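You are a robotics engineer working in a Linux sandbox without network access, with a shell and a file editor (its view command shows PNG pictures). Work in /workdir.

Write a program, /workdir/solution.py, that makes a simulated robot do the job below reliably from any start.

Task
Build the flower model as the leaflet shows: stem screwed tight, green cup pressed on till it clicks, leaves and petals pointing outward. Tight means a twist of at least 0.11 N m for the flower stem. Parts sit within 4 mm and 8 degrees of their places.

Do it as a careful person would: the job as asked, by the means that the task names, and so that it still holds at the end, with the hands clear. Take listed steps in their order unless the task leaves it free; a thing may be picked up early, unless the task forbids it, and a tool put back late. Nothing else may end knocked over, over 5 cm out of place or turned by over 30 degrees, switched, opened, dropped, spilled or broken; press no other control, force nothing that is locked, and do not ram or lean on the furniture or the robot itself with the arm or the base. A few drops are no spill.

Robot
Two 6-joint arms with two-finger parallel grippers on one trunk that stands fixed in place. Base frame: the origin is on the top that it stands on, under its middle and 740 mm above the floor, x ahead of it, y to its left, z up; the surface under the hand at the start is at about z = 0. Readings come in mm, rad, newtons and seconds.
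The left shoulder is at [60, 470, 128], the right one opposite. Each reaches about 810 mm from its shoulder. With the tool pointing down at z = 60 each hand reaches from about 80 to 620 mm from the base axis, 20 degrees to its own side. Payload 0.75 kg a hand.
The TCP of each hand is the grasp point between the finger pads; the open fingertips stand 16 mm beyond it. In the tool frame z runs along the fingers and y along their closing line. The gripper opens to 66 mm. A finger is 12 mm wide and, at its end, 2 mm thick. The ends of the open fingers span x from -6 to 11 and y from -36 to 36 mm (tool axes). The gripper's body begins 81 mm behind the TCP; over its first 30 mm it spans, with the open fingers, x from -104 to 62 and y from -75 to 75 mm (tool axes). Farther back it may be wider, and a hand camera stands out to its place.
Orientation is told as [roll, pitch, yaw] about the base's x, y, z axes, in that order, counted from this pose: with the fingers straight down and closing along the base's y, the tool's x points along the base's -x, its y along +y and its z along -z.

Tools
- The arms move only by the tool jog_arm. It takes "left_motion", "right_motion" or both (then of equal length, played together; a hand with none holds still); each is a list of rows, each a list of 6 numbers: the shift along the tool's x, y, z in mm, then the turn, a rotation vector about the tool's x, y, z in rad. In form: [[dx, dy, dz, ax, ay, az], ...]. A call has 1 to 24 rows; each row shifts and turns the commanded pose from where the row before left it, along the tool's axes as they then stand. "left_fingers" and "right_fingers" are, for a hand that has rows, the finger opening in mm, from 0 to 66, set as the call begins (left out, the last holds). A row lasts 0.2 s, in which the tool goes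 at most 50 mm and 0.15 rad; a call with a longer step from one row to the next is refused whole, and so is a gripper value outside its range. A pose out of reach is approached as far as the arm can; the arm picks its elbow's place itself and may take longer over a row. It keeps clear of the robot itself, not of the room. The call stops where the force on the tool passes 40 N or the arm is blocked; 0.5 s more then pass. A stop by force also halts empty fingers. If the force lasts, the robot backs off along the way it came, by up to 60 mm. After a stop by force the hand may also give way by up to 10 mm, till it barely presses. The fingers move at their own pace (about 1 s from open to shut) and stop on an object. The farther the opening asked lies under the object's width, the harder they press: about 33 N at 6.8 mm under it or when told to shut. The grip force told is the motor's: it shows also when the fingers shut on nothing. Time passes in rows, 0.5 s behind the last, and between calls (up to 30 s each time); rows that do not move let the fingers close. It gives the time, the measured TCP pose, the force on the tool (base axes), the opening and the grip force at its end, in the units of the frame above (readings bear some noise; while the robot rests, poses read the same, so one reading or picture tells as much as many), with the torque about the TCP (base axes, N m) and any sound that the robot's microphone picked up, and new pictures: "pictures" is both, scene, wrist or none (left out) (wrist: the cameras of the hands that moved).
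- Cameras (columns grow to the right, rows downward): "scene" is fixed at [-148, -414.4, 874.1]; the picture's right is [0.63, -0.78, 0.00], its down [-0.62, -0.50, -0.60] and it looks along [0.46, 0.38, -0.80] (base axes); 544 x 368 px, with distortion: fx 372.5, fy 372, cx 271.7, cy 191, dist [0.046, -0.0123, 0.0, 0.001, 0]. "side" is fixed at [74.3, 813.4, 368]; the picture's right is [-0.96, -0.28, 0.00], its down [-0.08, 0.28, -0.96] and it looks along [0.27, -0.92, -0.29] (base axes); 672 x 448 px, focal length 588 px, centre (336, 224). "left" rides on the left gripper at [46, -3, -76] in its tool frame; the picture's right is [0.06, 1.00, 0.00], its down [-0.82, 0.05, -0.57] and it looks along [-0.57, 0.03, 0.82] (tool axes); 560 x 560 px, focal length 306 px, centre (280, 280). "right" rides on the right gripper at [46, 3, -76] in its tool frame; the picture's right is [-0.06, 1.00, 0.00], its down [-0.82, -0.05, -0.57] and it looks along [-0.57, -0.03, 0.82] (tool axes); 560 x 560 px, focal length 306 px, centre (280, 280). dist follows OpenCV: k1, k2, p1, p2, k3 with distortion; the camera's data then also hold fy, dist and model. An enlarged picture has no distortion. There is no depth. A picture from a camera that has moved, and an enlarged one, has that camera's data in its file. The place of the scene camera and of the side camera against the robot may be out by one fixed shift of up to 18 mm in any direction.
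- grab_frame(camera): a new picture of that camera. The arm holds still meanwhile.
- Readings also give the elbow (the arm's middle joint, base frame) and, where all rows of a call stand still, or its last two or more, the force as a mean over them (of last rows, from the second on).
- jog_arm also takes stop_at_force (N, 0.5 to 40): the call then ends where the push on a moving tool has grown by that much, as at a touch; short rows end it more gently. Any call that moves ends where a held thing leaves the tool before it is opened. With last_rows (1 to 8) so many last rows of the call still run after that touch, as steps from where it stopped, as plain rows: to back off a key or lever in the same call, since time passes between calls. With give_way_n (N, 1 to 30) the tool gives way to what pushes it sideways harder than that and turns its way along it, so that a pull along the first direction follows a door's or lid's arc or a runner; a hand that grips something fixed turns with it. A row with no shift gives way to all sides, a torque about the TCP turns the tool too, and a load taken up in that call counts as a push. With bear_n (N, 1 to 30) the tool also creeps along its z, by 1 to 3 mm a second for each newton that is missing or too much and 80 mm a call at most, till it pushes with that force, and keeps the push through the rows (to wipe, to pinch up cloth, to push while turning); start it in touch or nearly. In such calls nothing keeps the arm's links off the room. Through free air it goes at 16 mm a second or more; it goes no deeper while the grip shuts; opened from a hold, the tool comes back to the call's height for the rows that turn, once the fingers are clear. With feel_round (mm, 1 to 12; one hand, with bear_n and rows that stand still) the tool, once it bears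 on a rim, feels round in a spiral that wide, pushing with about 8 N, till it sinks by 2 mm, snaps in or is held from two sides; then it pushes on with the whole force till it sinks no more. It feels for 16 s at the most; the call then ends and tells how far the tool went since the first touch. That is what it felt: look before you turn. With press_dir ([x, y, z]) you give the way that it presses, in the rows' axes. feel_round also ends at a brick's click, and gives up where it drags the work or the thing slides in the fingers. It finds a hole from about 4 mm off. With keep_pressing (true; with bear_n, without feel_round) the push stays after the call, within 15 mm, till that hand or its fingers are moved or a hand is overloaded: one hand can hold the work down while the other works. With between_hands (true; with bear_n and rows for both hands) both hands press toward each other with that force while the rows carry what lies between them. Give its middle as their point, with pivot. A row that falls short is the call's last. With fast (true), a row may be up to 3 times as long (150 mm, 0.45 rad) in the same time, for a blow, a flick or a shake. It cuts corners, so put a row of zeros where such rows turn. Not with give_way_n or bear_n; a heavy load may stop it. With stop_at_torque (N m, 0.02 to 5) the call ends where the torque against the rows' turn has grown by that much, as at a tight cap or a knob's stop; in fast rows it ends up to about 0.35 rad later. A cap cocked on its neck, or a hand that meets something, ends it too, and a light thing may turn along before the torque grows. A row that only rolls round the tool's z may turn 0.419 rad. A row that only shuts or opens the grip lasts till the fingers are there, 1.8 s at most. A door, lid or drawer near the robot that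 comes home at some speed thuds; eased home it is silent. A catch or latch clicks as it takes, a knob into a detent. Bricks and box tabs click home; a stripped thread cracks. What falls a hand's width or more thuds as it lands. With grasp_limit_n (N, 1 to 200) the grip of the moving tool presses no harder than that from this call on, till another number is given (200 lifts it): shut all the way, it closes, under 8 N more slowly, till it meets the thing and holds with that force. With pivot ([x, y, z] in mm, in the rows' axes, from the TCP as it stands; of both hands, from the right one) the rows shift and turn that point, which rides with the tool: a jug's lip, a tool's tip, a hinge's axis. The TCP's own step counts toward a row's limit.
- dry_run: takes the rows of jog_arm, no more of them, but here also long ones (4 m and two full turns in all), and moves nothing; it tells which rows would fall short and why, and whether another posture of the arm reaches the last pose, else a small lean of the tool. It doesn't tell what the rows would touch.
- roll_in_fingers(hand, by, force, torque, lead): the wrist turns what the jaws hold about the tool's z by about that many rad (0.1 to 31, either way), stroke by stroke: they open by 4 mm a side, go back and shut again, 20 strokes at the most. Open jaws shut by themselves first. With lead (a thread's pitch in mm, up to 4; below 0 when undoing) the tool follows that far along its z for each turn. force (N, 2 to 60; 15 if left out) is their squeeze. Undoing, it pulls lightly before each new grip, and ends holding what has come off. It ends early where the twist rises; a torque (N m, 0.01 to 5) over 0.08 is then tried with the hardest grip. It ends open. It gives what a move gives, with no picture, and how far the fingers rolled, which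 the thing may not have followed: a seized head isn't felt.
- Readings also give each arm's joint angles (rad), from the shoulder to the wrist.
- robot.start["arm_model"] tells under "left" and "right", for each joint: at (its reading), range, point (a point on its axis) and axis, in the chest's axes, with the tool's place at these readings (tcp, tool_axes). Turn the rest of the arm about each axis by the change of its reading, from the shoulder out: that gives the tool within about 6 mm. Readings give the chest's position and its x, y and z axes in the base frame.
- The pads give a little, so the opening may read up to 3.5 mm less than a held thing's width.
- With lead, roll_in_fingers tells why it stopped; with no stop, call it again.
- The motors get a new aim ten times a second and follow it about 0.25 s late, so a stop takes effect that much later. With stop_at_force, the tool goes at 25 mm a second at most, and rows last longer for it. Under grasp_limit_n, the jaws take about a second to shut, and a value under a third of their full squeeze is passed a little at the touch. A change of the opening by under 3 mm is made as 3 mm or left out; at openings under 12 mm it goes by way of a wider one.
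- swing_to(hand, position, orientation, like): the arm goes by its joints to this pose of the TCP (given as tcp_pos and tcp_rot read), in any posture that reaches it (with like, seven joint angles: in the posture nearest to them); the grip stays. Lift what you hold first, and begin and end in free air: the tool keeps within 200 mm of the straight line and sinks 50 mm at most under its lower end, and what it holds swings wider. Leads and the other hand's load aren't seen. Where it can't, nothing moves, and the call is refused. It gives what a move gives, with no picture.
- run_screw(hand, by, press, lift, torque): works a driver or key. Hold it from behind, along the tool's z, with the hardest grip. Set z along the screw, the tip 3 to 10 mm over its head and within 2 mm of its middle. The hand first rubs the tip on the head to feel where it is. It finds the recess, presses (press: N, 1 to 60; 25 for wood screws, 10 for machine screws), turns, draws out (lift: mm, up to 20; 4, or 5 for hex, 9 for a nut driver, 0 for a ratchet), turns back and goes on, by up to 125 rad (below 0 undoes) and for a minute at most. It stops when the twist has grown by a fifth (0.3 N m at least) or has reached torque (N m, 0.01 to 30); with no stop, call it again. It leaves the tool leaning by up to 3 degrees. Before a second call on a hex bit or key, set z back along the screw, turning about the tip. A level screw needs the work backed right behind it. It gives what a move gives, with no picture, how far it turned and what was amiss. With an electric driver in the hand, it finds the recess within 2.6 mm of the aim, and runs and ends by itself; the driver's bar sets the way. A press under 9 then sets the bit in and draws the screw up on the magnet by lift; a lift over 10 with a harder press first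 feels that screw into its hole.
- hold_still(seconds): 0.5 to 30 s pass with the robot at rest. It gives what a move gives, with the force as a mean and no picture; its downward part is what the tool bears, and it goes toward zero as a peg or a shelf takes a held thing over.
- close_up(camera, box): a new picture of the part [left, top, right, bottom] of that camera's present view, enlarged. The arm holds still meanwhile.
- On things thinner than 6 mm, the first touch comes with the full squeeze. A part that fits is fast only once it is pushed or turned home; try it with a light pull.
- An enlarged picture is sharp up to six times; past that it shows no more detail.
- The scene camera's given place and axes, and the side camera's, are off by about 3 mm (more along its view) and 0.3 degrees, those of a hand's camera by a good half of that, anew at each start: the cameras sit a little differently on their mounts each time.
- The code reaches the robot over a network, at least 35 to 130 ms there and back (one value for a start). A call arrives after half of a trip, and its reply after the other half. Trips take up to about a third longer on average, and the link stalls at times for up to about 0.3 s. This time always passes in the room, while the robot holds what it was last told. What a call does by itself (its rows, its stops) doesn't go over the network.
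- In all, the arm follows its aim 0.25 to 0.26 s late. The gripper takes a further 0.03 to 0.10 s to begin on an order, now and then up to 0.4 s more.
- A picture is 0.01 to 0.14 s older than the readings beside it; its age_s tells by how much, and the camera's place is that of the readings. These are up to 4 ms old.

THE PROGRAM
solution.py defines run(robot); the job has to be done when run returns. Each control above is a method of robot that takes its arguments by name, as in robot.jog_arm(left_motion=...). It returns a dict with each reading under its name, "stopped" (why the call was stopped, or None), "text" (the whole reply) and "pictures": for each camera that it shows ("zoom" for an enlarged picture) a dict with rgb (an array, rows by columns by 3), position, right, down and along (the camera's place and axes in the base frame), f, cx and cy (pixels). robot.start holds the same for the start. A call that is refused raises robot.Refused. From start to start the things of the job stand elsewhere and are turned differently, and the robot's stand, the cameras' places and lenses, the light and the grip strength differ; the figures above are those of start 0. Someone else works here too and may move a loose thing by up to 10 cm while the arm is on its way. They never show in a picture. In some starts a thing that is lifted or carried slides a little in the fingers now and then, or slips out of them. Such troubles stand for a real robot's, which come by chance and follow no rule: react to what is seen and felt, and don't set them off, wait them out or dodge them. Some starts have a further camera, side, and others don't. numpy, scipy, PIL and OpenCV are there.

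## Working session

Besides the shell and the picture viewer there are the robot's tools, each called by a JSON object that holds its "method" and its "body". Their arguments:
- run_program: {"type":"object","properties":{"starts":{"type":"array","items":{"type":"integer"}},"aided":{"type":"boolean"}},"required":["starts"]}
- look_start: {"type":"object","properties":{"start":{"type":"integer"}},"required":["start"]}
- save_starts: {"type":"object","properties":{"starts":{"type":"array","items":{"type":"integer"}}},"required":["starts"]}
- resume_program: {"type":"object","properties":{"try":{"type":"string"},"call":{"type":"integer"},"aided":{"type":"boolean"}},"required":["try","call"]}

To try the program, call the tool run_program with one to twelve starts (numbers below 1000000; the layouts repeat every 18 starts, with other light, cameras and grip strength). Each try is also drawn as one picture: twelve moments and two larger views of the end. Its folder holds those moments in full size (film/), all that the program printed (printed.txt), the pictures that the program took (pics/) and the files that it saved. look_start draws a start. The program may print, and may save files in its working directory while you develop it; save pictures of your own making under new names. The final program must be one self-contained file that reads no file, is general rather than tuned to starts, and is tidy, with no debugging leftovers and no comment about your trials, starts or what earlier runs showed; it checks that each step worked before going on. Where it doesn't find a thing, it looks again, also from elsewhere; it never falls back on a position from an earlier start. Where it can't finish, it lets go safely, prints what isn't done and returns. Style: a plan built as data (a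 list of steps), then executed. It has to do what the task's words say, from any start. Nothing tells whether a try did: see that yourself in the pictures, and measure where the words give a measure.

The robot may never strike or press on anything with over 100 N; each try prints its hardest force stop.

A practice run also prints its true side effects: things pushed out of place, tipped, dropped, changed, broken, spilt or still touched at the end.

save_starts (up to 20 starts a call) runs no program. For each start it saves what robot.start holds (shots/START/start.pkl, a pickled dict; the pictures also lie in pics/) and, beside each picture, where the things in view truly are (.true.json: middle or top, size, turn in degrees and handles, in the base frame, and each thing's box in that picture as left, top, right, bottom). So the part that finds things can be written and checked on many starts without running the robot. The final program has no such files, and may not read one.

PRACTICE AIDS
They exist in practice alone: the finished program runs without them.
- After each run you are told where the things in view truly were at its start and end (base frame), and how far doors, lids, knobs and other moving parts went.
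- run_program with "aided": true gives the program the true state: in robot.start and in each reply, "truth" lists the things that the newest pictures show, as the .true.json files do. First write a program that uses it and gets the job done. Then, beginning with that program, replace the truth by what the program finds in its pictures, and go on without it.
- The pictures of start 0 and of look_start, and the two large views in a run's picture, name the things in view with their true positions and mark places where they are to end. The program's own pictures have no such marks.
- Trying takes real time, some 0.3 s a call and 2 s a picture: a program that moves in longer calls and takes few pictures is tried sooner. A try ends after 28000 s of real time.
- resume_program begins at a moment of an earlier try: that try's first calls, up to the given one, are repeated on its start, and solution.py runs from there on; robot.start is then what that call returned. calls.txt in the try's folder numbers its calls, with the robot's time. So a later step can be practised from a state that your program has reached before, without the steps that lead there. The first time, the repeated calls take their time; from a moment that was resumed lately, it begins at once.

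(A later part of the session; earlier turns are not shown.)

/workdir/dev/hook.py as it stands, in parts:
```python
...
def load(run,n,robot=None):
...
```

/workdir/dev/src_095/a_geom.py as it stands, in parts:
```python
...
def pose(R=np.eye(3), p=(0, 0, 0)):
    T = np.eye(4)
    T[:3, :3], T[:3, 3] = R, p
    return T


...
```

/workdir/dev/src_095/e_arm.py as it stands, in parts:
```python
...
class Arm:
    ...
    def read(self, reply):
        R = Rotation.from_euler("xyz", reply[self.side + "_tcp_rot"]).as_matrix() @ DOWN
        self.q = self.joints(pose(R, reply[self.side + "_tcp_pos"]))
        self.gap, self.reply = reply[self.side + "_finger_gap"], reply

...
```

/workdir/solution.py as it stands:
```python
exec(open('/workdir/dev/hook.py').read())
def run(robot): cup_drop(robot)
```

```bash
cd /workdir && cat src/j_handle.py
```

```text
# ----------------------------------------------------------------------------
# Taking parts up and laying them down.
# ----------------------------------------------------------------------------
# How a part may have moved in the fingers: turns about the tool's x and y (degrees), slides along its x and z.
SLIPS = [(0, 0, 0, 0), (0, 0, 0, 6), (0, 12, 0, 0), (0, -12, 0, 0), (6, 0, 0, 0), (-6, 0, 0, 0), (0, 0, 5, 3),
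         (0, 0, -5, 3), (0, 12, 0, 6), (0, -12, 0, 6), (0, 25, 0, 3), (0, -25, 0, 3), (0, 0, 0, 12), (0, 40, 0, 3),
         (0, -40, 0, 3)]


def centred(kind, local):
    """How a part that lay so between the open fingers sits in them once they have shut."""
    pad = put(inv(local), PADS)
    axis = local[:3, 1] if kind.period == 360 else local[:3, 2]
    goal = Y * np.sign(axis[1]) if kind.period == 360 else axis * [1, 0, 1]
    pad = pad * [1, 0, 1] if kind.period == 360 else pad * Z
    at = put(local, pad)
    return shift(at * [1, 0, 1]) @ pose(swing(axis, goal)) @ shift(-at) @ local


def squashed(thing, gap):
    """The shape of a held part: leaves and petals are soft, and narrow as far as the fingers have closed."""
    shape, across = thing.kind.shape, thing.local[1]
    if thing.kind not in (LEAF, PETAL):
        return shape
    share = np.clip((gap + 1.1) / max(thing.width, BLOCK_WIDTH), SOFT, 1)
    points = shape.points - (1 - share) * np.outer(shape.points @ across[:3] + across[3], across[:3])
    return Shape((points, shape.faces, shape.paint))


def in_fingers(picture, shape, T, tool, sway):
    """Fit a held shape that was at T, and may sway by some degrees toward a finger. Small changes are the likelier."""
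    pad = tool @ shift(PADS)
    pivot, turns = (inv(T) @ pad)[:3, 3], np.array([sway, 8, sway]) * DEG
    best = still = fit([picture], shape, T, 1.5, belief(T, 0.25, 0.5 * DEG, tool, pivot))
    if still.score > 0.82:
        return still

    def merit(found):
        slide = (put(found.pose, pivot) - pad[:3, 3]) * [3, 3, 1]
        return (found.score - 0.4) * found.seen - norm(gap_between(T, found.pose)[3:]) / DEG / 2 - norm(slide)

    for shifts, (roll, pitch, x, z) in [(0.4, SLIPS[0])] + [((2, 0.4, 2), slip) for slip in SLIPS]:
        start = pad @ shift(x, 0, z) @ turn(X, roll * DEG) @ turn(Y, pitch * DEG) @ inv(pad) @ T
        found = fit([picture], shape, start, 4, belief(start, shifts, turns, tool, pivot))
        if found.score > still.score + 0.1 and merit(found) > merit(best):
            best = found
        if best.score > 0.92:
            break
    return best


class Handler(Scout):
    def steer(self, arm, T, step=20.0, **options):
        """A straight move. Where something is in the way, the arm goes back."""
        start = arm.pose
        if not arm.move(T, step, **options):
            raise Setback(f"the {arm.side} arm was stopped: {arm.reply['stopped']}")
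        if arm.reply[arm.side + "_ft_force"][2] > 18:
            arm.move(start, step)
            raise Setback(f"something is in the {arm.side} hand's way")

    def grip_of(self, arm):
        """The grip in which the arm has its part."""
        thing = self.table.held(arm)
        return Grip(inv(thing.local), thing.width, 0.0)

    def holds(self, arm):
        return 0.62 * self.grip_of(arm).width < arm.gap < self.grip_of(arm).width + 6

    def line_up(self, plan):
        """Bring the open fingers round the part, looking at it on the way."""
        arm, thing, tool, opening = plan.arm, plan.thing, plan.tool, plan.opening
        self.go(arm, tool @ shift(0, 0, -APPROACH), opening)
        self.scan(arm)
        back = APPROACH
        for _ in range(6):
            if thing not in self.table.things or not self.sight(arm, thing, 6 if back == APPROACH else 3):
                self.lose(thing, thing.middle)
                raise Setback(f"the {thing.kind.name} is not where it was")
            options = list(takings(thing.kind, thing.pose, plan.grip))
            turned = [norm(gap_between(tool, option[1])[3:]) for option in options]
            _, option = Room(self.table, arm, thing).stance(
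                [option for option, angle in zip(options, turned) if angle < min(turned) + 1e-6], 0.05, -4)
            if option is None:
                raise Setback(f"the {thing.kind.name} cannot be taken as planned")
            change = gap_between(tool @ shift(TIPS), option[1] @ shift(TIPS))
            tool, opening = option[1], option[3]
            if norm(change[:3]) > 12 or norm(change[3:]) > 12 * DEG:
                back = APPROACH
                self.go(arm, tool @ shift(0, 0, -back), opening)
            elif back == APPROACH:
                self.steer(arm, tool @ shift(0, 0, -back), fingers=opening)
                back = 18.0
                self.steer(arm, tool @ shift(0, 0, -back), 10)
            else:
                arm.settle(tool @ shift(0, 0, -back), 1.2, 1)
                self.steer(arm, tool, 5)
                arm.settle(tool, 0.8, 2)
                arm.settle(tool, 1.8, 2)
                if norm(gap_between(arm.pose, tool)[:3]) > 2 + 2 * len(thing.tries):
                    self.steer(arm, tool @ shift(0, 0, -APPROACH), 8)
                    raise Setback(f"the fingers do not get round the {thing.kind.name}")
                return
        raise Setback(f"the {thing.kind.name} is hard to make out")

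    def take(self, plan):
        arm, thing = plan.arm, plan.thing
        thing.tries.append(plan.tool)
        self.line_up(plan)
        local = inv(arm.pose) @ thing.pose
        arm.fingers(0, grasp_limit_n=200)
        thing.host, thing.local, thing.seat, thing.hints = arm, centred(thing.kind, local), None, []
        thing.width, thing.gripped = plan.grip.width, put(inv(thing.local), PADS)[2]
        tr("TAKE", thing.kind.name, arm.side, "cost %.1f" % plan.cost, "lean %.0f" % (math.acos(-arm.pose[2, 2]) / DEG), "off", (gap_between(plan.grip.tool, inv(local)) * [1, 1, 1, 57, 57, 57]).round(1) if thing.kind.period == 360 else local[:3, 3].round(1), "gap", arm.gap)
        self.bearings.unmark(thing)
        for each in self.arms:
            each.clicked = False
        if not self.holds(arm):
            self.let_go(arm, plan.opening, -APPROACH * arm.pose[:3, 2])
            self.lose(thing, thing.middle)
            for found in self.table.loose(thing.kind):
                if norm(found.middle - thing.middle) < 20:
                    found.tries = thing.tries
            raise Setback(f"the fingers missed the {thing.kind.name}")
        in_holder = thing.upright and thing.kind not in (STEM, CUP)
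        self.steer(arm, shift(0, 0, 5 + in_holder * thing.kind.depth) @ arm.pose, 5)
        thing.tries.clear()
        self.examine(arm)

    def examine(self, arm):
        """See how the held part sits in the fingers. A large turn has to be seen clearly, and a long slide in two
        looks that agree. Tells whether the look has settled it."""
        thing = self.table.held(arm)
        if not self.holds(arm):
            raise Setback(f"the {thing.kind.name} has slipped out")
        picture = arm.look(put(thing.pose, thing.kind.shape.points), 10)
        tr_examine(picture, thing, arm)  # dev
        found = in_fingers(picture, squashed(thing, arm.gap), thing.pose, arm.pose, 1 if thing.kind.period else 4)
        local = inv(arm.pose) @ found.pose
        change = local @ inv(thing.local)
        agreed = any(np.abs(put(hint - local, [0 * Z, 2 * thing.kind.shape.middle])).max() < 2 for hint in thing.hints)
        likely = norm(put(change, PADS) - PADS) < 2.5 and (norm(rotvec(change)) < 9 * DEG or found.score > 0.85)
        settled = found.seen >= 20 and found.score > 0.65 and (agreed or likely)
        tr("EXAMINED", int(agreed), round(found.score, 2), found.seen, (gap_between(thing.local, local) * [1, 1, 1, 57, 57, 57]).round(1), settled)
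        thing.local, thing.hints = (local, []) if settled else (thing.local, thing.hints + [local])
        if settled and agreed and found.score > 0.92:
            thing.gripped = put(inv(local), PADS)[2]
        return settled

    def examine_at(self, arm, T):
        """Go to T with the held part and examine it: there, or else against another background."""
        inward = unit((arm.shoulder - T[:3, 3]) * [1, 1, 0])
        self.go(arm, T)
        settled = self.examine(arm)
        for offset in (110 * inward + 40 * Z, 200 * inward + 60 * Z):
            settled = settled or self.try_going(arm, shift(offset) @ T) and self.examine(arm)

    def let_go(self, arm, opening, way):
        thing = self.table.held(arm)
        if thing:
            thing.attach(None)
        arm.fingers(opening)
        self.steer(arm, shift(way) @ arm.pose, 8)

    def lose(self, thing, near):
        """The thing is not where it was thought to be: look for it."""
        if thing in self.table.things:
            self.forget(thing)
        self.search(thing.kind, near)

    def lay_down(self, arm, places):
        """Lay the held part at the best of these (cost, pose) places, and look where it has come to rest."""
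        thing = self.table.held(arm)
        tries = list(thing.tries)
        for looked in (False, True):
            _, option = Room(self.table, arm).stance(layings(thing.kind, places, self.grip_of(arm), tries), 0.06)
            if option is None:
                raise Setback(f"there is no place to lay the {thing.kind.name}")
            _, tool, out, opening, _ = option
            thing.tries.append(tool)
            self.go(arm, shift(0, 0, 24) @ tool)
            if not looked:
                self.examine(arm)
        tr("LAY", thing.kind.name, tool[:3, 3].round(), round(option[0], 1))
        self.steer(arm, shift(0, 0, 6) @ tool, 8)
        self.steer(arm, tool, 3)
        self.let_go(arm, opening, out)
        thing.tries.clear()
        if not self.sight(arm, thing, 8):
            self.lose(thing, thing.middle)

    def clear_seat(self, kind, seat):
        """Lay aside, well away from the flower, the other parts that one of this kind would touch in its seat."""
        table, top = self.table, self.table.one(BASE).pose @ shift(0, 0, CUP_TOP)
        tree = cKDTree(np.vstack([put(shift(0, 0, z) @ seat, kind.cloud) for z in (0, 10, 20)]))
        for thing in table.loose(*PARTS):
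            if thing.kind is not kind and tree.query(put(thing.pose, thing.kind.cloud))[0].min() < 8:
                places = [(cost, T) for cost, T in lay_bys(table, thing, top) if norm(T[:2, 3] - top[:2, 3]) > 220]
                relay = choose_relay(table, [thing], places)
                if relay:
                    self.take(relay)
                    self.lay_down(relay.arm, places)

    def make_ready(self, kind, seat):
        """A plan to take up a part of this kind so that it can be seated. If need be, one is first laid down anew."""
        table = self.table
        for thing in table.loose(kind):
            if kind in FLAT and thing.pose[2, 2] < 0.7:  # few lie so: make sure from close by
                self.lose(thing, thing.middle)
        for _ in range(4):
            if not table.loose(kind):
                self.search(kind)
            things = [thing for thing in table.loose(kind) if norm(thing.pose[:3, 3] - seat[:3, 3]) < 20]
            things = things or table.loose(kind)
            if not things:
                raise Setback(f"no {kind.name} is to be seen")
            direct = choose_direct(table, things, kind, seat)
            if direct and direct.cost < EASY:
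                return direct
            places = lay_bys(table, things[0], seat)
            relay = choose_relay(table, things, places)
            if direct and (not relay or direct.cost < relay.cost + 2):
                return direct
            if not relay:
                break
            self.take(relay)
            self.lay_down(relay.arm, places)
        for thing in table.loose(kind):
            self.lose(thing, thing.middle)
        raise Setback(f"no {kind.name} can be taken to its seat")
```

```bash
cd /workdir && sed -n 150,292p src/g_room.py; cat src/h_choose.py
```

```text
        feet = [min(put(thing.pose, thing.kind.shape.points), key=lambda point: point[2]) for thing in without]
        self.sunk = max([0.0] + [table.floor(foot) - foot[2] for foot in feet])

    def hand(self, T, gap, solid=False):
        corners, planes, firsts = hand_hull(round(gap), solid)
        corners = put(T, corners)
        least = min(np.min(corners[:, 2] - self.table.floor(corners)) + self.sunk, foot_room(self.arm, T),
                    self.table.wall_room(self.arm, T, corners))
        near = self.points[self.tree.query_ball_point(put(T, [-15, 0, -105]), 175)]
        if len(near):
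            heights = planes[:, :3] @ put(inv(T), near).T + planes[:, 3:]
            least = min(least, np.maximum.reduceat(heights, firsts).min())
        return least

    def part(self, kind, T):
        points = put(T, kind.cloud[::2])
        return min(self.tree.query(points, distance_upper_bound=40)[0].min() - 1.5,
                   np.min(points[:, 2] - self.table.floor(points)))

    def forearm(self, q):
        """The clearance of a tube that ends in a flat housing."""
        elbow, wrist, T = self.arm.frames(q)
        spine = np.linspace((elbow + wrist) / 2, wrist, 6)
        across = np.outer([0, 0, 16, 16, 16, 12], unit(np.cross(wrist - elbow, T[:3, 2])))
        return self.tree.query(np.vstack([spine + across, spine - across]), distance_upper_bound=80)[0].min() - 29

    def whole(self, q, gap):
        """The clearance of the forearm, the hand and what it holds."""
        T, held = self.arm.tool(q), self.table.held(self.arm)
        return min(self.forearm(q), self.hand(T, gap), self.part(held.kind, T @ held.local) if held else 99)

    def way_out(self, q, gap):
        """Small steps from these readings into the open, upward where that will do, and the clearance there."""
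        arm, T, best = self.arm, self.arm.tool(q), ([q], self.whole(q, gap))
        queue, met = [(0.0, (0, 0, 0), *best)], set()
        while queue and best[1] < OPEN and len(met) < 250:
            _, cell, path, clear = heapq.heappop(queue)
            best = (path, clear) if clear > min(best[1] + 1, OPEN) else best
            for way in WAYS_OUT if clear < OPEN else ():
                goal = tuple(np.add(cell, way))
                q = arm.solve(shift(goal) @ T)
                if goal in met or arm.room(q) < min(0.02, arm.room(path[-1])):
                    continue
                met.add(goal)
                there = self.whole(q, gap)
                if there > min(clear, 8) - 0.3:
                    heapq.heappush(queue, (0.3 * len(path) - there - 0.2 * goal[2], goal, path + [q], there))
                if there > clear + 6.5:
                    break
        return best

    def climb(self, q, height, gap, least):
        """Clear steps, if there are any, from these readings up to a height: if need be, after a step back."""
        arm, T = self.arm, self.arm.tool(q)
        for back in (0, 60, 120) if T[2, 3] < height else ():
            U = shift(back * unit((arm.shoulder - T[:3, 3]) * [1, 1, 0])) @ T
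            steps = (arm.line(T, U, 40) if back else []) + arm.line(U, shift(0, 0, height - T[2, 3]) @ U, 40)
            steps = list(np.clip(steps, LOWEST + 0.03, HIGHEST - 0.03))
            if self.clear([q, *steps], gap, least):
                return steps
        return []

    def route(self, goal, gap, spare):
        """A clear path of readings to a goal that has spare mm of room: straight, over the top, or else round about."""
        arm, there = self.arm, self.whole(goal, gap)
        if there < spare:
            raise Setback("there is no room for the hand")
        if self.clear([arm.q, goal], gap, max(min(OPEN, self.whole(arm.q, gap), there) - 1.5, 2)):
            return [goal]
        (leave, first), (enter, last) = self.way_out(arm.q, gap), self.way_out(goal, gap)
        for least in max(min(OPEN, first, last) - 3, 3) * np.array([1, 0.7, 0.45, 0.2]):
            rise, fall = leave, enter
            for height in (0, 110, 160, 210, 260, 310):
                rise, fall = (way + self.climb(way[-1], height, gap, least) for way in (rise, fall))
                if self.clear([rise[-1], fall[-1]], gap, least):
                    return rise[1:] + fall[::-1]
            across = self.roam(rise[-1], fall[-1], gap, least)
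            if across is not None:
                return rise[1:] + across + fall[::-1]
        raise Setback("there is no clear way for the arm")

    def reach(self, start, goal, gap, least):
        """How far the joints can go from start toward goal with least mm of room."""
        steps = np.linspace(start, goal, int(np.abs((goal - start) * SWEEPS).sum() / 20) + 2)
        return next((last for last, q in zip(steps, steps[1:]) if self.whole(q, gap) < least), goal)

    def clear(self, path, gap, least):
        return all(self.reach(last, q, gap, least) is q for last, q in zip(path, path[1:]))

    def roam(self, start, goal, gap, least):
        """Two trees of paths grow toward the same random readings till they meet. Gives the way between, or None.
        The hand keeps low and ahead of the trunk, and points down."""
        chance, trees = np.random.default_rng(0), ([[start]], [[goal]])
        for k in range(400):
            target = start + chance.uniform() * (goal - start) + chance.normal(size=6) * ROAMING * (1 + k / 130)
            target = np.clip(target, LOWEST + 0.03, HIGHEST - 0.03)
            T = self.arm.tool(target)
            if T[0, 3] < 110 or T[2, 3] > 430 or T[2, 2] > -0.3:
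                continue
            for tree in trees:
                path = min(tree, key=lambda each: norm((each[-1] - target) * SWEEPS))
                tree.append(path + [self.reach(path[-1], target, gap, least)])
            if all(tree[-1][-1] is target for tree in trees):
                path = trees[0][-1] + trees[1][-1][-2::-1]
                for n in range(len(path) - 2, 0, -1):
                    if self.clear([path[n - 1], path[n + 1]], gap, least):
                        del path[n]
                return path[1:-1]
        return None

    def stance(self, options, slack=0.1, least=-2.0):
        """The cheapest of (cost, tool pose, way out, finger gap, ...) options, with its full cost.
        The joints keep slack rad from their limits. Grazing a thing, down to least mm, is the last resort."""
        rated, best = [], (math.inf, None)
        for option in options:
            cost, T, out = option[:3]
            cost += strain(self.arm, T, slack)
            if cost < math.inf:
                rated.append((cost + strain(self.arm, shift(out) @ T, slack - 0.06), option))
        for cost, option in sorted(rated, key=lambda pair: pair[0]):
            if cost >= best[0]:
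                break
            _, T, out, gap = option[:4]
            for share in (0, 0.5, 1):
                U = shift(out * share) @ T
                clear = min(self.hand(U, gap, True), self.forearm(self.arm.joints(U))) if cost < best[0] else -99
                cost += math.inf if clear < least else (max(0, 9 + 6 * share - clear) / 7) ** 2 + 4 * max(0, 2 - clear)
            if cost < best[0]:
                best = cost, option
        return best


def strain(arm, T, least):
    """What it costs to bring the joints so near their limits."""
    q = arm.solve(T)
    slack = arm.room(q)
    return math.inf if slack < least else (max(0, 0.35 - slack) / 0.25) ** 2 + 0.05 * q[3] ** 2 + 0.01 * q[5] ** 2


OPEN = 24.0
SWEEPS = np.array([500, 400, 300, 150, 200, 100])
WAYS_OUT = [(x, y, z) for z in (8, 0) for x in (0, 6, -6) for y in (0, 6, -6) if x or y or z]
ROAMING = np.array([0.15, 0.15, 0.15, 0.06, 0.1, 0.15])


# ----------------------------------------------------------------------------
# Choosing: which arm takes which part by which grip.
# ----------------------------------------------------------------------------
Handling = namedtuple("Handling", "cost arm thing grip tool opening")
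APPROACH = 45.0
EASY = 5.0  # a handling that costs less is done without looking for a detour


def takings(kind, T, grip, slope=0.3):
    """Ways to bring open fingers to this grip on a part that lies at T. They point down by this slope at least."""
    for spin in kind.spins:
        tool = T @ spin @ grip.tool
        if tool[2, 2] < -slope:
            for spare, cost in ((18, 0), (11, 0.8)):
                yield cost + tool[2, 1] ** 2, tool, -APPROACH * tool[:3, 2], grip.width + spare, spin


def seatings(kind, seat, grip):
    """Ways to seat a part that is held by this grip."""
    return [(0, seat @ spin @ grip.tool, Z * (kind.depth + 12), grip.width + 8, spin) for spin in kind.spins]


def choose(table, things, grips, onward):
    """The best handling of one of these things, or None. onward(room, grip) is the cost of what follows."""
    best = Handling(math.inf, *[None] * 5)
    for arm in table.arms:
        near = [(thing, Room(table, arm, thing)) for thing in things if norm(thing.middle - arm.shoulder) < 800]
        room = Room(table, arm, *things[:len(things) == 1])
        for grip in sorted(grips, key=lambda each: each.cost):
            for thing, around in near:
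                if grip.cost < best.cost:
                    cost, option = around.stance(takings(thing.kind, thing.pose, grip))
                    cost += grip.cost + sum(1 + 3 * (norm(gap_between(T, option[1])[3:]) < 8 * DEG)
                                            for T in thing.tries if option)
                    if cost < best.cost:
                        cost += onward(room, grip)
                    if cost < best.cost:
                        best = Handling(cost, arm, thing, grip, option[1], option[3])
    return best if best.arm else None


def choose_direct(table, things, kind, seat):
    """The best handling by which one of these things gets straight to this seat, or None."""
    return choose(table, things, kind.grips, lambda room, grip: room.stance(seatings(kind, seat, grip))[0])


def free_places(table, kind):
    """Poses in which a part could lie flat and clear of everything, on the tray or beside it, in mixed order.
    The cup is large: it has to do with less room round it, and may go where it is now."""
    others = [other for other in table.things if other.host not in table.arms and not other.kind is kind is CUP]
    tree = cKDTree(np.vstack([table.fixtures] + [put(other.pose, HOLDERS if other.kind is TRAY else other.kind.cloud)
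                                                 for other in others]))
    spare = 12 if kind is CUP else 18
    lying = turn(Y, kind.rests[1][1] * DEG)
    lying = shift(-put(lying, kind.shape.middle) * [1, 1, 0] - Z * put(lying, kind.cloud)[:, 2].min()) @ lying
    for x, y, yaw in np.random.default_rng(0).uniform((60, -420, 0), (500, 420, 2 * math.pi), (8000, 3)):
        T = shift(x, y, 0) @ turn(Z, yaw) @ lying
        points = put(T, kind.cloud[::5])
        floor = table.floor(np.vstack([points + [15, 15, 0], points - [15, 15, 0]]))
        if not np.ptp(floor) and tree.query(points + Z * np.max(floor), distance_upper_bound=20)[0].min() > spare:
            yield shift(0, 0, np.max(floor)) @ T


def lay_bys(table, thing, seat):
    """Places that the thing can be taken to its seat from: (cost, pose), cheapest first."""
    kind, places = thing.kind, []
    rooms = [Room(table, arm, thing) for arm in table.arms]
    endings = sorted(((grip.cost + room.stance(seatings(kind, seat, grip), 0.12)[0], room, grip)
                      for room in rooms for grip in kind.grips), key=lambda ending: ending[0])
    for T in free_places(table, kind):
        best = math.inf
        for cost, room, grip in endings:
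            if cost < best and norm(T[:3, 3] - room.arm.shoulder) < 700:
                best = min(best, cost + room.stance(takings(kind, T, grip), 0.2)[0])
        if best < math.inf:
            places.append((best, T))
        if len(places) == (300 if kind.period else 100):
            break
    return sorted(places + on_end(thing, places), key=lambda place: place[0])


def on_end(thing, places):
    """These places with the part raised onto one end, for a grip that cannot lay it flat. Let go, it sinks down;
    a blade or a cup that is held upside down comes to lie the right way up."""
    kind, points, raised = thing.kind, thing.kind.shape.points, []
    if kind in (LEAF, PETAL):
        end, more = points[np.argmax(points[:, 0])], 0 if thing.pose[2, 2] < 0 else 10
        pitches = {pitch: more + pitch / 10 + 25 * (pitch > 90) for pitch in (58, 66, 74, 82, 90, 140, 170)}
    elif kind is CUP:
        end, pitches = points[np.argmax(points[:, 0])], {63: 10, 71: 11}
    else:
        end, pitches = Z * points[:, 2].min(), {60: 20, 45: 22, 30: 24}
    for cost, T in places:
        for pitch, more in pitches.items():
            U = T @ shift(end) @ turn(Y, (pitch - kind.rests[1][1]) * DEG) @ shift(-end)
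            raised.append((cost + more, shift(0, 0, 2 + put(T, points)[:, 2].min() - put(U, points)[:, 2].min()) @ U))
    return raised


def layings(kind, places, grip, tries=()):
    """Ways to lay a part that is held by this grip at one of these places. From under a cup, the way out is long."""
    far = 2.4 if kind is CUP and grip.tool[2, 2] > 0 else 1
    return [(cost + more + 3 * sum(norm(tool[:3, 3] - U[:3, 3]) < 80 for U in tries), tool, far * out, *rest)
            for cost, T in places for more, tool, out, *rest in takings(kind, T, grip, 0) if more < 0.1]


def choose_relay(table, things, places):
    """The best handling by which one of these things gets to one of these places, or None."""
    kind = things[0].kind
    return choose(table, things, kind.all_grips, lambda room, grip: room.stance(layings(kind, places, grip))[0])


def seats(kind):
    """The kind's seats, in the frame of the base or, for what goes on it, of the cup."""
    return {STEM: [shift(0, 0, STEM_FOOT)], LEAF: LEAF_SEATS,
            CUP: [shift(0, 0, CUP_TOP) @ turn(Z, 36 * DEG)], PETAL: PETAL_SEATS,
            PISTIL: [shift(0, 0, BOSS)], STAMEN: STAMEN_SEATS}[kind]


def host_of(kind):
    return BASE if kind in (STEM, LEAF, CUP) else CUP
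```

```bash
cd /workdir && cat build.py; ls dev | head -100; ls runs/100_start28 | head -30
```

```text
"""build.py [dev]: concatenates src into solution.py without the development lines"""
import glob,re,sys,ast
if len(sys.argv)>1:
    open('solution.py','w').write("exec(open('/workdir/dev/hook.py').read())\ndef run(robot): "+sys.argv[1]+"\n");sys.exit()
out=[]
for f in sorted(glob.glob('src/[a-z]_*.py')):
    for l in open(f):
        if re.match(r'\s*(tr|dump)\(',l) or l.rstrip().endswith('# dev'): continue
        out.append(l)
s=''.join(out);ast.parse(s)
open('solution.py','w').write(s);print(len(out),'lines')
__pycache__
cupm.py
env.py
err0.pkl
err13.pkl
err7.pkl
exp.py
exp_old.py
hook.py
ins.sh
k.pkl
last.sh
leaf.pkl
lg.py
lv.sh
m_base.py
m_base2.py
m_col.py
m_cov.py
m_cup.py
m_err.py
m_err2.py
m_final.py
m_fing.py
m_foot.py
m_fr.py
m_gap.py
m_k.py
m_k2.py
m_lag.py
m_lay.py
m_leaflet.py
m_lean.py
m_multi.py
m_multi2.py
m_petal.py
m_rest.py
m_rest2.py
m_rests.py
m_sc.py
m_slide.py
m_tilt.py
m_tray.py
m_tray2.py
off.py
petal.pkl
petal2.pkl
shapes0.py
solution_080.py
solution_090.py
solution_093.py
solution_095.py
src_085
src_090
src_091
src_093
src_095
st_cal.pkl
st_leaf.pkl
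st_stem.pkl
sub.py
sum.sh
survey
t_106.py
t_124.py
t_124b.py
t_124c.py
t_124d.py
t_arm.py
t_ex.py
t_find.py
t_flip.py
t_fore.py
t_grip.py
t_hand.py
t_ident.py
t_ident2.py
t_leaf.py
t_leafclear.py
t_level.py
t_over.py
t_over2.py
t_over3.py
t_over4.py
t_pass.py
t_plan.py
t_r157.py
t_r193.py
t_route.py
t_slides.py
t_stamen.py
t_stamen2.py
t_stamen3.py
tw.sh
views
vis.py
x_twist.py
xlib.py
calls.log
calls.txt
ex0084.pkl
ex0089.pkl
ex0217.pkl
ex0222.pkl
ex0251.pkl
ex0257.pkl
ex0288.pkl
ex0316.pkl
ex0319.pkl
film
film.png
o0004_held.jpg
o0007_base.jpg
o0009_base.jpg
o0011_base.jpg
o0013_base.jpg
o0016_base.jpg
o0018_base.jpg
o0021_held.jpg
o0024_base.jpg
o0026_base.jpg
o0028_base.jpg
o0030_base.jpg
o0033_base.jpg
o0035_base.jpg
o0038_pistil.jpg
o0041_cup.jpg
o0042_leaf.jpg
```

```bash
cd /workdir && cat dev/hook.py; ls runs/100_start28/*.pkl | head -30; ls runs/100_start79/*.pkl | head -30; tail -30 runs/100_start79/trace.txt | cut -c1-200
```

```text
"""dev hooks: trace of fits with overlays, state saving"""
exec(open('/workdir/dev/env.py').read())
import io
_fit=fit;TR=open('trace.txt','w');RB=[None];LAST=[None]
KN={id(getattr(k,a)):k.name for k in(TRAY,BOARD,BASE,CUP,STEM,LEAF,PETAL,PISTIL,STAMEN) for a in('shape','bare')};KN[id(STALK)]='stalk'
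def tr(*a): print(RB[0].n if RB[0] else 0,*a,file=TR,flush=True)
def fit(pictures,shape,T,*a,**k):
    f=_fit(pictures,shape,T,*a,**k);c=sys._getframe(1).f_code.co_name
    if c not in('identify','scan') and RB[0]:
        n=RB[0].n;nm=KN.get(id(shape),'held');key=(n,nm)
        if LAST[0] is None or LAST[0][0]!=key or f.score>LAST[0][1]:
            LAST[0]=(key,f.score);d=gap_between(T,f.pose)
            tr(' fit',c,nm,'%.2f'%f.score,f.seen,f.pose[:3,3].round(1),'tilt %.1f'%(math.acos(min(1,f.pose[2,2]))/DEG),'d',d[:3].round(1),(d[3:]/DEG).round(1))
            if len(pictures)==1: cv2.imwrite(f'o{n:04d}_{nm}.jpg',overlay(pictures[0],[(shape,f.pose)]))
    return f
CL=('Arm','Thing','Table','Bearings','Scout','Builder')
def dump(b,name=None):
    R=RB[0];ids={};out=[]
    def enc(o):
        if isinstance(o,Kind): return ('K',o.name)
        if isinstance(o,Logged): return ('R',)
        if type(o).__name__ in CL:
            if id(o) not in ids:
                ids[id(o)]=len(out);out.append(None);out[ids[id(o)]]=(type(o).__name__,{k:enc(v) for k,v in o.__dict__.items() if k!='reply'})
            return ('O',ids[id(o)])
        if isinstance(o,list): return ('L',[enc(x) for x in o])
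        return ('V',o)
    enc(b);st={**R.start,'pictures':{k:{**v,'rgb':v['rgb']} for k,v in R.start['pictures'].items() if k in('left','right')}}
    if not os.path.exists('start.pkl'): pickle.dump(st,open('start.pkl','wb'))
    pickle.dump((R.n,out),open(f'state{R.n:04d}.pkl','wb'));tr('STATE',name)
EDGES={2:-561,9:-561,1:-557,7:-657,10:-657,17:-609,0:-653,3:-649}
def load(run,n,robot=None):
    st=pickle.load(open(f'/workdir/runs/{run}/start.pkl','rb'));n,out=pickle.load(open(f'/workdir/runs/{run}/state{n:04d}.pkl','rb'))
    R=None
    if robot: R=RB[0]=Logged(robot,st);R.n=n
    objs=[object.__new__(globals()['Builder' if c=='Scout' and 'Builder' in globals() else c]) for c,_ in out]
    KK={k.name:k for k in(TRAY,BOARD,BASE,*PARTS)}
    def dec(e): return KK[e[1]] if e[0]=='K' else R if e[0]=='R' else objs[e[1]] if e[0]=='O' else [dec(x) for x in e[1]] if e[0]=='L' else e[1]
    for o,(c,d) in zip(objs,out): o.__dict__.update({k:dec(v) for k,v in d.items()})
    for t in objs[0].table.things: t.__dict__.setdefault('fast',t.kind is STEM and t.seat is not None);t.__dict__.setdefault('tries',[]);t.__dict__.setdefault('hints',[]);t.__dict__.setdefault('gripped',put(inv(t.local),PADS)[2]);t.__dict__.setdefault('width',t.kind.grips[0].width if t.kind.grips else 0)
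    objs[0].table.__dict__.setdefault('edge',EDGES.get(int(run.split('start')[1])%18,-545))
    if robot:
        for a in objs[0].arms: a.read(robot.start);a.clicked=False
    return objs[0]
MID={'petal':[40,0,13],'leaf':[44,0,20.5],'stamen':[0,0,21],'pistil':[0,0,25],'stem':[0,0,58.5],'cup':[0,0,-11],'base':[0,0,-6]}
def check(b,st):
    th={}
    for f in glob.glob(f'/workdir/shots/{st%18}/pics/*.true.json'):
        for t in json.load(open(f))['things']: th[(t['name'],tuple(t['centre']))]=t
    s=''
    for t in b.table.things:
        k=t.kind
        if k.name not in MID: s+=f' {k.name}{t.pose[:2,3].round()}/{heading(t.pose[:3,0])/DEG:.1f}';continue
        p=put(t.pose,MID[k.name]);c=min((x for x in th.values() if k.name in x['name']),key=lambda x:norm(p-x['centre']))
        s+=f" {k.name[:4]}({','.join('%.0f'%x for x in p-c['centre'])}"+(f" t{math.acos(min(1,t.pose[2,2]))/DEG-c['tilt']:.0f} y{wrap(heading(t.pose[:3,0])/DEG-c['yaw'],360):.0f}" if k in(PETAL,LEAF) else '')+')'
    return s+' missing '+str([k.name for k in b.missing()])
def startno(): return int(os.getcwd().split('start')[-1])
def guarded(b,f):
    try: f()
    except Exception:
        dump(b,'crash');raise
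_run=run
def go_on(robot,run,n,first,last=99,attempts=3):
    global ATTEMPTS
    ATTEMPTS=attempts;b=load(run,n,robot);names=[s.name for s in PLAN];k=[i for i,x in enumerate(names) if first in x][0]
    def f():
        for s in PLAN[k:k+last]:
            if not carry_out(b,s): break
    guarded(b,f);return b
def whole(robot,attempts=4):
    global ATTEMPTS
    ATTEMPTS=attempts;RB[0]=Logged(robot);_run(RB[0])

def tr_examine(picture,thing,arm):
    pickle.dump(dict(rgb=picture.rgb.astype(np.float16),f=picture.f,c=picture.centre,eye=picture.eye,tool=arm.pose,gap=arm.gap,local=thing.local,kind=thing.kind.name,width=thing.width),open(f'ex{RB[0].n:04d}.pkl','wb'))
def fake_move(robot,run,n,first,last,dx,dy,yaw):
    """as go_on, but the base is believed to be elsewhere"""
    global ATTEMPTS
    ATTEMPTS=6;b=load(run,n,robot);base=b.table.one(BASE)
    base.pose=shift(dx,dy,0)@base.pose@turn(Z,yaw*DEG)
    names=[s.name for s in PLAN];k=[i for i,x in enumerate(names) if first in x][0]
    def f():
        for s in PLAN[k:k+last]:
            if not carry_out(b,s): break
    guarded(b,f)
def drops(robot,names,low=0.15):
    """dev test: a carried part of each of these kinds is let fall once, on its way"""
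    todo=list(names);rng=np.random.default_rng(startno());_go=Scout.go
    def go(self,arm,T,fingers=None,spare=-4.0):
        th=self.table.held(arm)
        if th and th.kind.name in todo and norm(T[:3,3]-arm.pose[:3,3])>100:
            todo.remove(th.kind.name);_f=arm.follow
            def follow(path,*a,**k):
                del arm.follow
                pts=np.vstack([np.linspace(p,q,8)[1:] for p,q in zip([arm.q]+list(path),path)])
                d=np.cumsum([norm(arm.tool(q)[:3,3]-arm.tool(p)[:3,3]) for p,q in zip([arm.q]+list(pts),pts)])
                n=max(1,int(np.searchsorted(d,d[-1]*rng.uniform(low,1.0))));_f(list(pts[:n]),*a,**k)
                arm.fingers(arm.gap+22);arm.jog([[0]*6]*2);arm.fingers(0);tr('DROPPED',th.kind.name,th.middle.round())
                arm.reply['stopped']='the held thing left the tool';return False
            arm.follow=follow
        return _go(self,arm,T,fingers,spare)
    Scout.go=go;whole(robot,8)
def spin_base(robot,run,n):
    b=load(run,n,robot);base=b.table.one(BASE);arm=min(b.arms,key=lambda e:norm(e.shoulder-base.middle))
    at=lambda roll,z=85:tool_pose(base.pose[:3,3]+z*Z,heading(base.middle-arm.shoulder)-roll)
    beside=lambda:at(0,105)@shift(55,0,0)
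    b.go(arm,beside(),34);b.steer(arm,at(0),10);arm.follow([arm.solve(at(-1))]);arm.settle(at(-1),0.7);arm.fingers(0,grasp_limit_n=200)
    for roll in np.linspace(-1,0.5,11)[1:]:
        arm.follow([arm.solve(at(roll,92))]);print(round(roll,2),round(arm.twist(3),3),arm.reply[arm.side+'_ft_force'][2])
    arm.move(at(0.5,84),2);arm.fingers(34);b.steer(arm,beside(),12)
def overturn_plan(b,seed):
    t=b.table;cup=t.one(CUP);pts=CUP.shape.points;rng=np.random.default_rng(seed);places=[];aim=rng.uniform((150,-300),(450,100))
    for T,_ in zip(free_places(t,CUP),range(400)):
        U=T@shift(-63,0,0)@turn(Y,106*DEG)@shift(-63,0,0)
        places.append((norm(T[:2,3]-aim)/30,shift(0,0,2+put(T,pts)[:,2].min()-put(U,pts)[:,2].min())@U))
    grips=[Grip(grip(5.5,yaw,lean,3*np.sign(lean)),28,abs(lean)/20) for lean in (42,-42,52,-52) for yaw in range(0,72,12)]
    return choose(t,[cup],grips,lambda room,g:room.stance(layings(CUP,places,g))[0]),places
def overturn(robot,run,n,seed=0):
    """dev test: the cup is laid upside down somewhere; then the plan goes on"""
    global ATTEMPTS
    ATTEMPTS=5;b=load(run,n,robot);t=b.table
    def f():
        cup=t.one(CUP);plan,places=overturn_plan(b,seed+startno());arm=plan.arm
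        b.take(plan);o=Room(t,arm).stance(layings(CUP,places,b.grip_of(arm)),0.06)[1]
        b.go(arm,shift(0,0,24)@o[1]);b.steer(arm,o[1],4);b.let_go(arm,46,2.4*o[2]);tr('OVERTURNED',cup.middle.round())
        b.lose(cup,cup.middle);dump(b,'overturned')
        for s in PLAN[5:7]:
            if not carry_out(b,s): return
        print('cup on')
    guarded(b,f)
def last_state(k): return int(sorted(glob.glob(f'/workdir/runs/097_start{k}/state*.pkl'))[-1][-8:-4])
def cup_drop(robot):
    del PLAN[7:];globals().update(whole=lambda r,n,w=whole:w(r,4));drops(robot,["cup"],0.55)
runs/100_start28/ex0084.pkl
runs/100_start28/ex0089.pkl
runs/100_start28/ex0217.pkl
runs/100_start28/ex0222.pkl
runs/100_start28/ex0251.pkl
runs/100_start28/ex0257.pkl
runs/100_start28/ex0288.pkl
runs/100_start28/ex0316.pkl
runs/100_start28/ex0319.pkl
runs/100_start28/start.pkl
runs/100_start28/state0072.pkl
runs/100_start28/state0101.pkl
runs/100_start28/state0206.pkl
runs/100_start28/state0239.pkl
runs/100_start28/state0273.pkl
runs/100_start28/state0294.pkl
runs/100_start28/state0350.pkl
runs/100_start28/state0367.pkl
runs/100_start28/state0370.pkl
runs/100_start79/ex0093.pkl
runs/100_start79/ex0097.pkl
runs/100_start79/ex0246.pkl
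runs/100_start79/ex0251.pkl
runs/100_start79/ex0279.pkl
runs/100_start79/ex0286.pkl
runs/100_start79/ex0288.pkl
runs/100_start79/ex0319.pkl
runs/100_start79/start.pkl
runs/100_start79/state0080.pkl
runs/100_start79/state0113.pkl
runs/100_start79/state0235.pkl
runs/100_start79/state0267.pkl
runs/100_start79/state0304.pkl
runs/100_start79/state0325.pkl
runs/100_start79/state0460.pkl
runs/100_start79/state0520.pkl
runs/100_start79/state0597.pkl
runs/100_start79/state0599.pkl
330  fit spot petal 0.00 284 [397.1 202.1  22.2] tilt 2.6 d [0. 0. 0.] [0. 0. 0.]
333  fit spot petal 0.99 269 [307.8 204.3  25.2] tilt 3.1 d [ 0.7 -0.4  1.3] [-0.   0.8 -0.1]
334  fit spot petal 0.99 250 [398.4 202.5  27.4] tilt 3.7 d [ 1.6 -0.9  2.8] [1.4 1.  0.8]
337  fit spot petal 0.94 276 [396.6 202.9  24.9] tilt 3.0 d [ 0.5 -0.4 -0.2] [1.4 0.4 0.3]
354  fit spot petal 0.83 296 [393.1 207.1  22. ] tilt 2.7 d [ 0.2  0.5 -1.8] [ 0.6 -0.8 -0.1]
366  fit spot petal 0.00 280 [393.1 207.1  21.9] tilt 2.7 d [0. 0. 0.] [0. 0. 0.]
382  fit spot stamen 0.00 264 [ 255.4 -196.2   24.3] tilt 0.3 d [0. 0. 0.] [0. 0. 0.]
383  fit spot petal 0.93 291 [397.1 202.9  26.2] tilt 2.6 d [0.8 1.  1.1] [ 1.3 -0.9 -1. ]
407  fit spot cup 0.30 135 [365.3  96.7  23.7] tilt 152.6 d [-1.8 -4.2 -0.2] [-4.7 -3.5 -0.4]
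407  fit spot cup 0.30 136 [367.3 100.2  22.7] tilt 155.3 d [ 0.6 -1.7  0.8] [-4.  -0.7 -3.1]
407  fit spot cup 0.32 120 [358.6  94.1  22.9] tilt 157.7 d [ 0.9 -4.1 -0.2] [ 1.8 -1.9 -0.5]
408  fit spot stamen 0.83 197 [ 255.  -195.3   25. ] tilt 0.4 d [-1.   0.2  3.6] [-0.2 -0.1 -3.1]
427  fit spot petal 0.00 279 [397.1 202.9  26.2] tilt 2.6 d [0. 0. 0.] [0. 0. 0.]
443  fit spot stamen 0.00 265 [ 255.  -195.3   25. ] tilt 0.4 d [0. 0. 0.] [0. 0. 0.]
444  fit spot petal 0.93 291 [397.  203.9  26.2] tilt 2.7 d [-0.6  1.   0.6] [ 1.3 -1.  -1. ]
460 SETBACK no cup is to be seen
460 STATE setback
468  fit spot stamen 0.83 196 [ 255.3 -195.6   24.8] tilt 0.3 d [-1.  -0.6  3.1] [-0.9  0.1 -0.3]
487  fit spot petal 0.00 279 [397.  203.9  26.2] tilt 2.7 d [0. 0. 0.] [0. 0. 0.]
503  fit spot stamen 0.00 224 [ 255.3 -195.6   24.8] tilt 0.3 d [0. 0. 0.] [0. 0. 0.]
504  fit spot petal 0.93 291 [397.2 202.8  26.3] tilt 2.5 d [-0.4  1.   1.3] [ 1.2 -1.1 -0.9]
520 SETBACK no cup is to be seen
520 STATE setback
535  fit spot stamen 0.84 196 [ 255.1 -195.6   24.7] tilt 0.3 d [-0.2 -0.2  3.3] [-0.  -1.  -2.6]
564  fit spot petal 0.00 279 [397.2 202.8  26.3] tilt 2.5 d [0. 0. 0.] [0. 0. 0.]
580  fit spot stamen 0.00 266 [ 255.1 -195.6   24.7] tilt 0.3 d [0. 0. 0.] [0. 0. 0.]
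581  fit spot petal 0.93 291 [397.1 203.4  26.5] tilt 2.8 d [-0.5  1.1  1.2] [ 1.3 -0.8 -1. ]
597 SETBACK no cup is to be seen
597 STATE setback
599 STATE take the hands clear
```

```bash
cd /workdir && cat dev/env.py; grep -n "STEM_SHOULDER\|CUP_TOP =\|CUP_FOOT =\|STEM_FOOT =\|CUP_TOP,\|BOSS =" src/*.py | head; cat > /tmp/t1.py <<'E'
exec(open('/workdir/dev/hook.py').read())
np.set_printoptions(precision=2,suppress=True,linewidth=200)
for n in (273,294,350,367):
    b=load('100_start28',n)
    print(n,[ (a.errors/DEG) for a in b.arms][0], b.table.one(BASE).pose[:3,3], b.table.one(CUP).pose[:3,3], b.table.one(CUP).host)
E
cd /tmp && python3 t1.py
```

```text
"""development harness: loads src, wraps the robot with a log, saves overlays"""
import sys,glob,pickle,os,time,json
for _f in sorted(glob.glob('/workdir/src/[a-z]_*.py')): exec(compile(open(_f).read(),_f,'exec'))
np.set_printoptions(precision=2,suppress=True,linewidth=170)
class Logged:
    def __init__(s,robot,start=None):
        s.r=robot;s.start=start or robot.start;s.n=0;s.h='left';s.Refused=robot.Refused;s.f=open('calls.log','w')
    def __getattr__(s,name):
        def f(**kw):
            r=getattr(s.r,name)(**kw);s.n+=1
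            short={k:(len(v) if 'motion' in k else v) for k,v in kw.items()}
            extra=[l for l in r['text'].split('\n') if not l.startswith(('left_','right_','chest','time','left joints','right joints'))]
            h='left' if 'left_motion' in kw or kw.get('hand')=='left' else 'right' if 'right_motion' in kw or 'hand' in kw else s.h;s.h=h
            s.f.write(f"{s.n} t={r.get('time')} {name} {short} "+(f"pos {r[h+'_tcp_pos']} F {r[h+'_ft_force']} M {r[h+'_moment']} gap {r[h+'_finger_gap']} {r[h+'_grasp_force']}" if h+'_tcp_pos' in r else '')+(f" | {' | '.join(extra)}" if name not in('close_up','grab_frame') else '')+'\n');s.f.flush()
            return r
        return f
def overlay(p,items,name=None,scale=1):
    im=cv2.resize(np.clip(p.rgb,0,255).astype(np.uint8)[...,::-1].copy(),None,fx=scale,fy=scale,interpolation=cv2.INTER_CUBIC)
    for it in items:
        sh,T=it[:2]
        scr=joined([p.triangles(*o) for o in p.screens]) if p.screens else None
        l=outline(p,sh,T,scr,150)
        if l is None: continue
        for u in l.uv: cv2.circle(im,tuple(((u*scale-0.5)*16).astype(int)),10,it[2] if len(it)>2 else (255,255,0),-1,cv2.LINE_AA,4)
    if name: cv2.imwrite(name,im)
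    return im
def show(T): return f'{T[:3,3].round(1)} {(rotvec(T)/DEG).round(1)}'
src/c_parts.py:116:TRAY_TOP, BASE_THICK, STEM_SHOULDER, CUP_FOOT, BOSS = 8.0, 24.0, 105.0, 36.5, 14.5
src/c_parts.py:119:CUP_TOP = STEM_FOOT + STEM_SHOULDER + CUP_FOOT
src/c_parts.py:132:STEM = Kind("stem", 1, turned_shapes([(13, 0), (13, 21), (9.5, 41.5), (9, STEM_SHOULDER), (5, STEM_SHOULDER + 0.01),
src/k_build.py:90:            self.view_host(plan.arm, table.one(BASE), Z * CUP_TOP, self.seating(plan.arm, kind, seat, plan.grip)[0])
273 [ 0.18 -0.6   0.6   0.19  1.28  1.21  0.14  0.02 -0.46] [358.86  15.28  32.22] [ 403.62 -192.12   43.56] None
294 [ 0.19 -0.61  0.6   0.19  1.29  1.22  0.15  0.03 -0.47] [359.39  16.1   31.97] [374.19 -10.55 207.52] <__main__.Arm object at 0x7f01e3047360>
350 [ 0.21 -0.59  0.67  0.14  1.25  1.22  0.11  0.03 -0.4 ] [360.54  16.21  32.53] [357.91  17.11 181.02] None
367 [ 0.21 -0.59  0.67  0.14  1.25  1.22  0.11  0.03 -0.4 ] [360.54  16.21  32.53] [357.91  17.11 181.02] None
```

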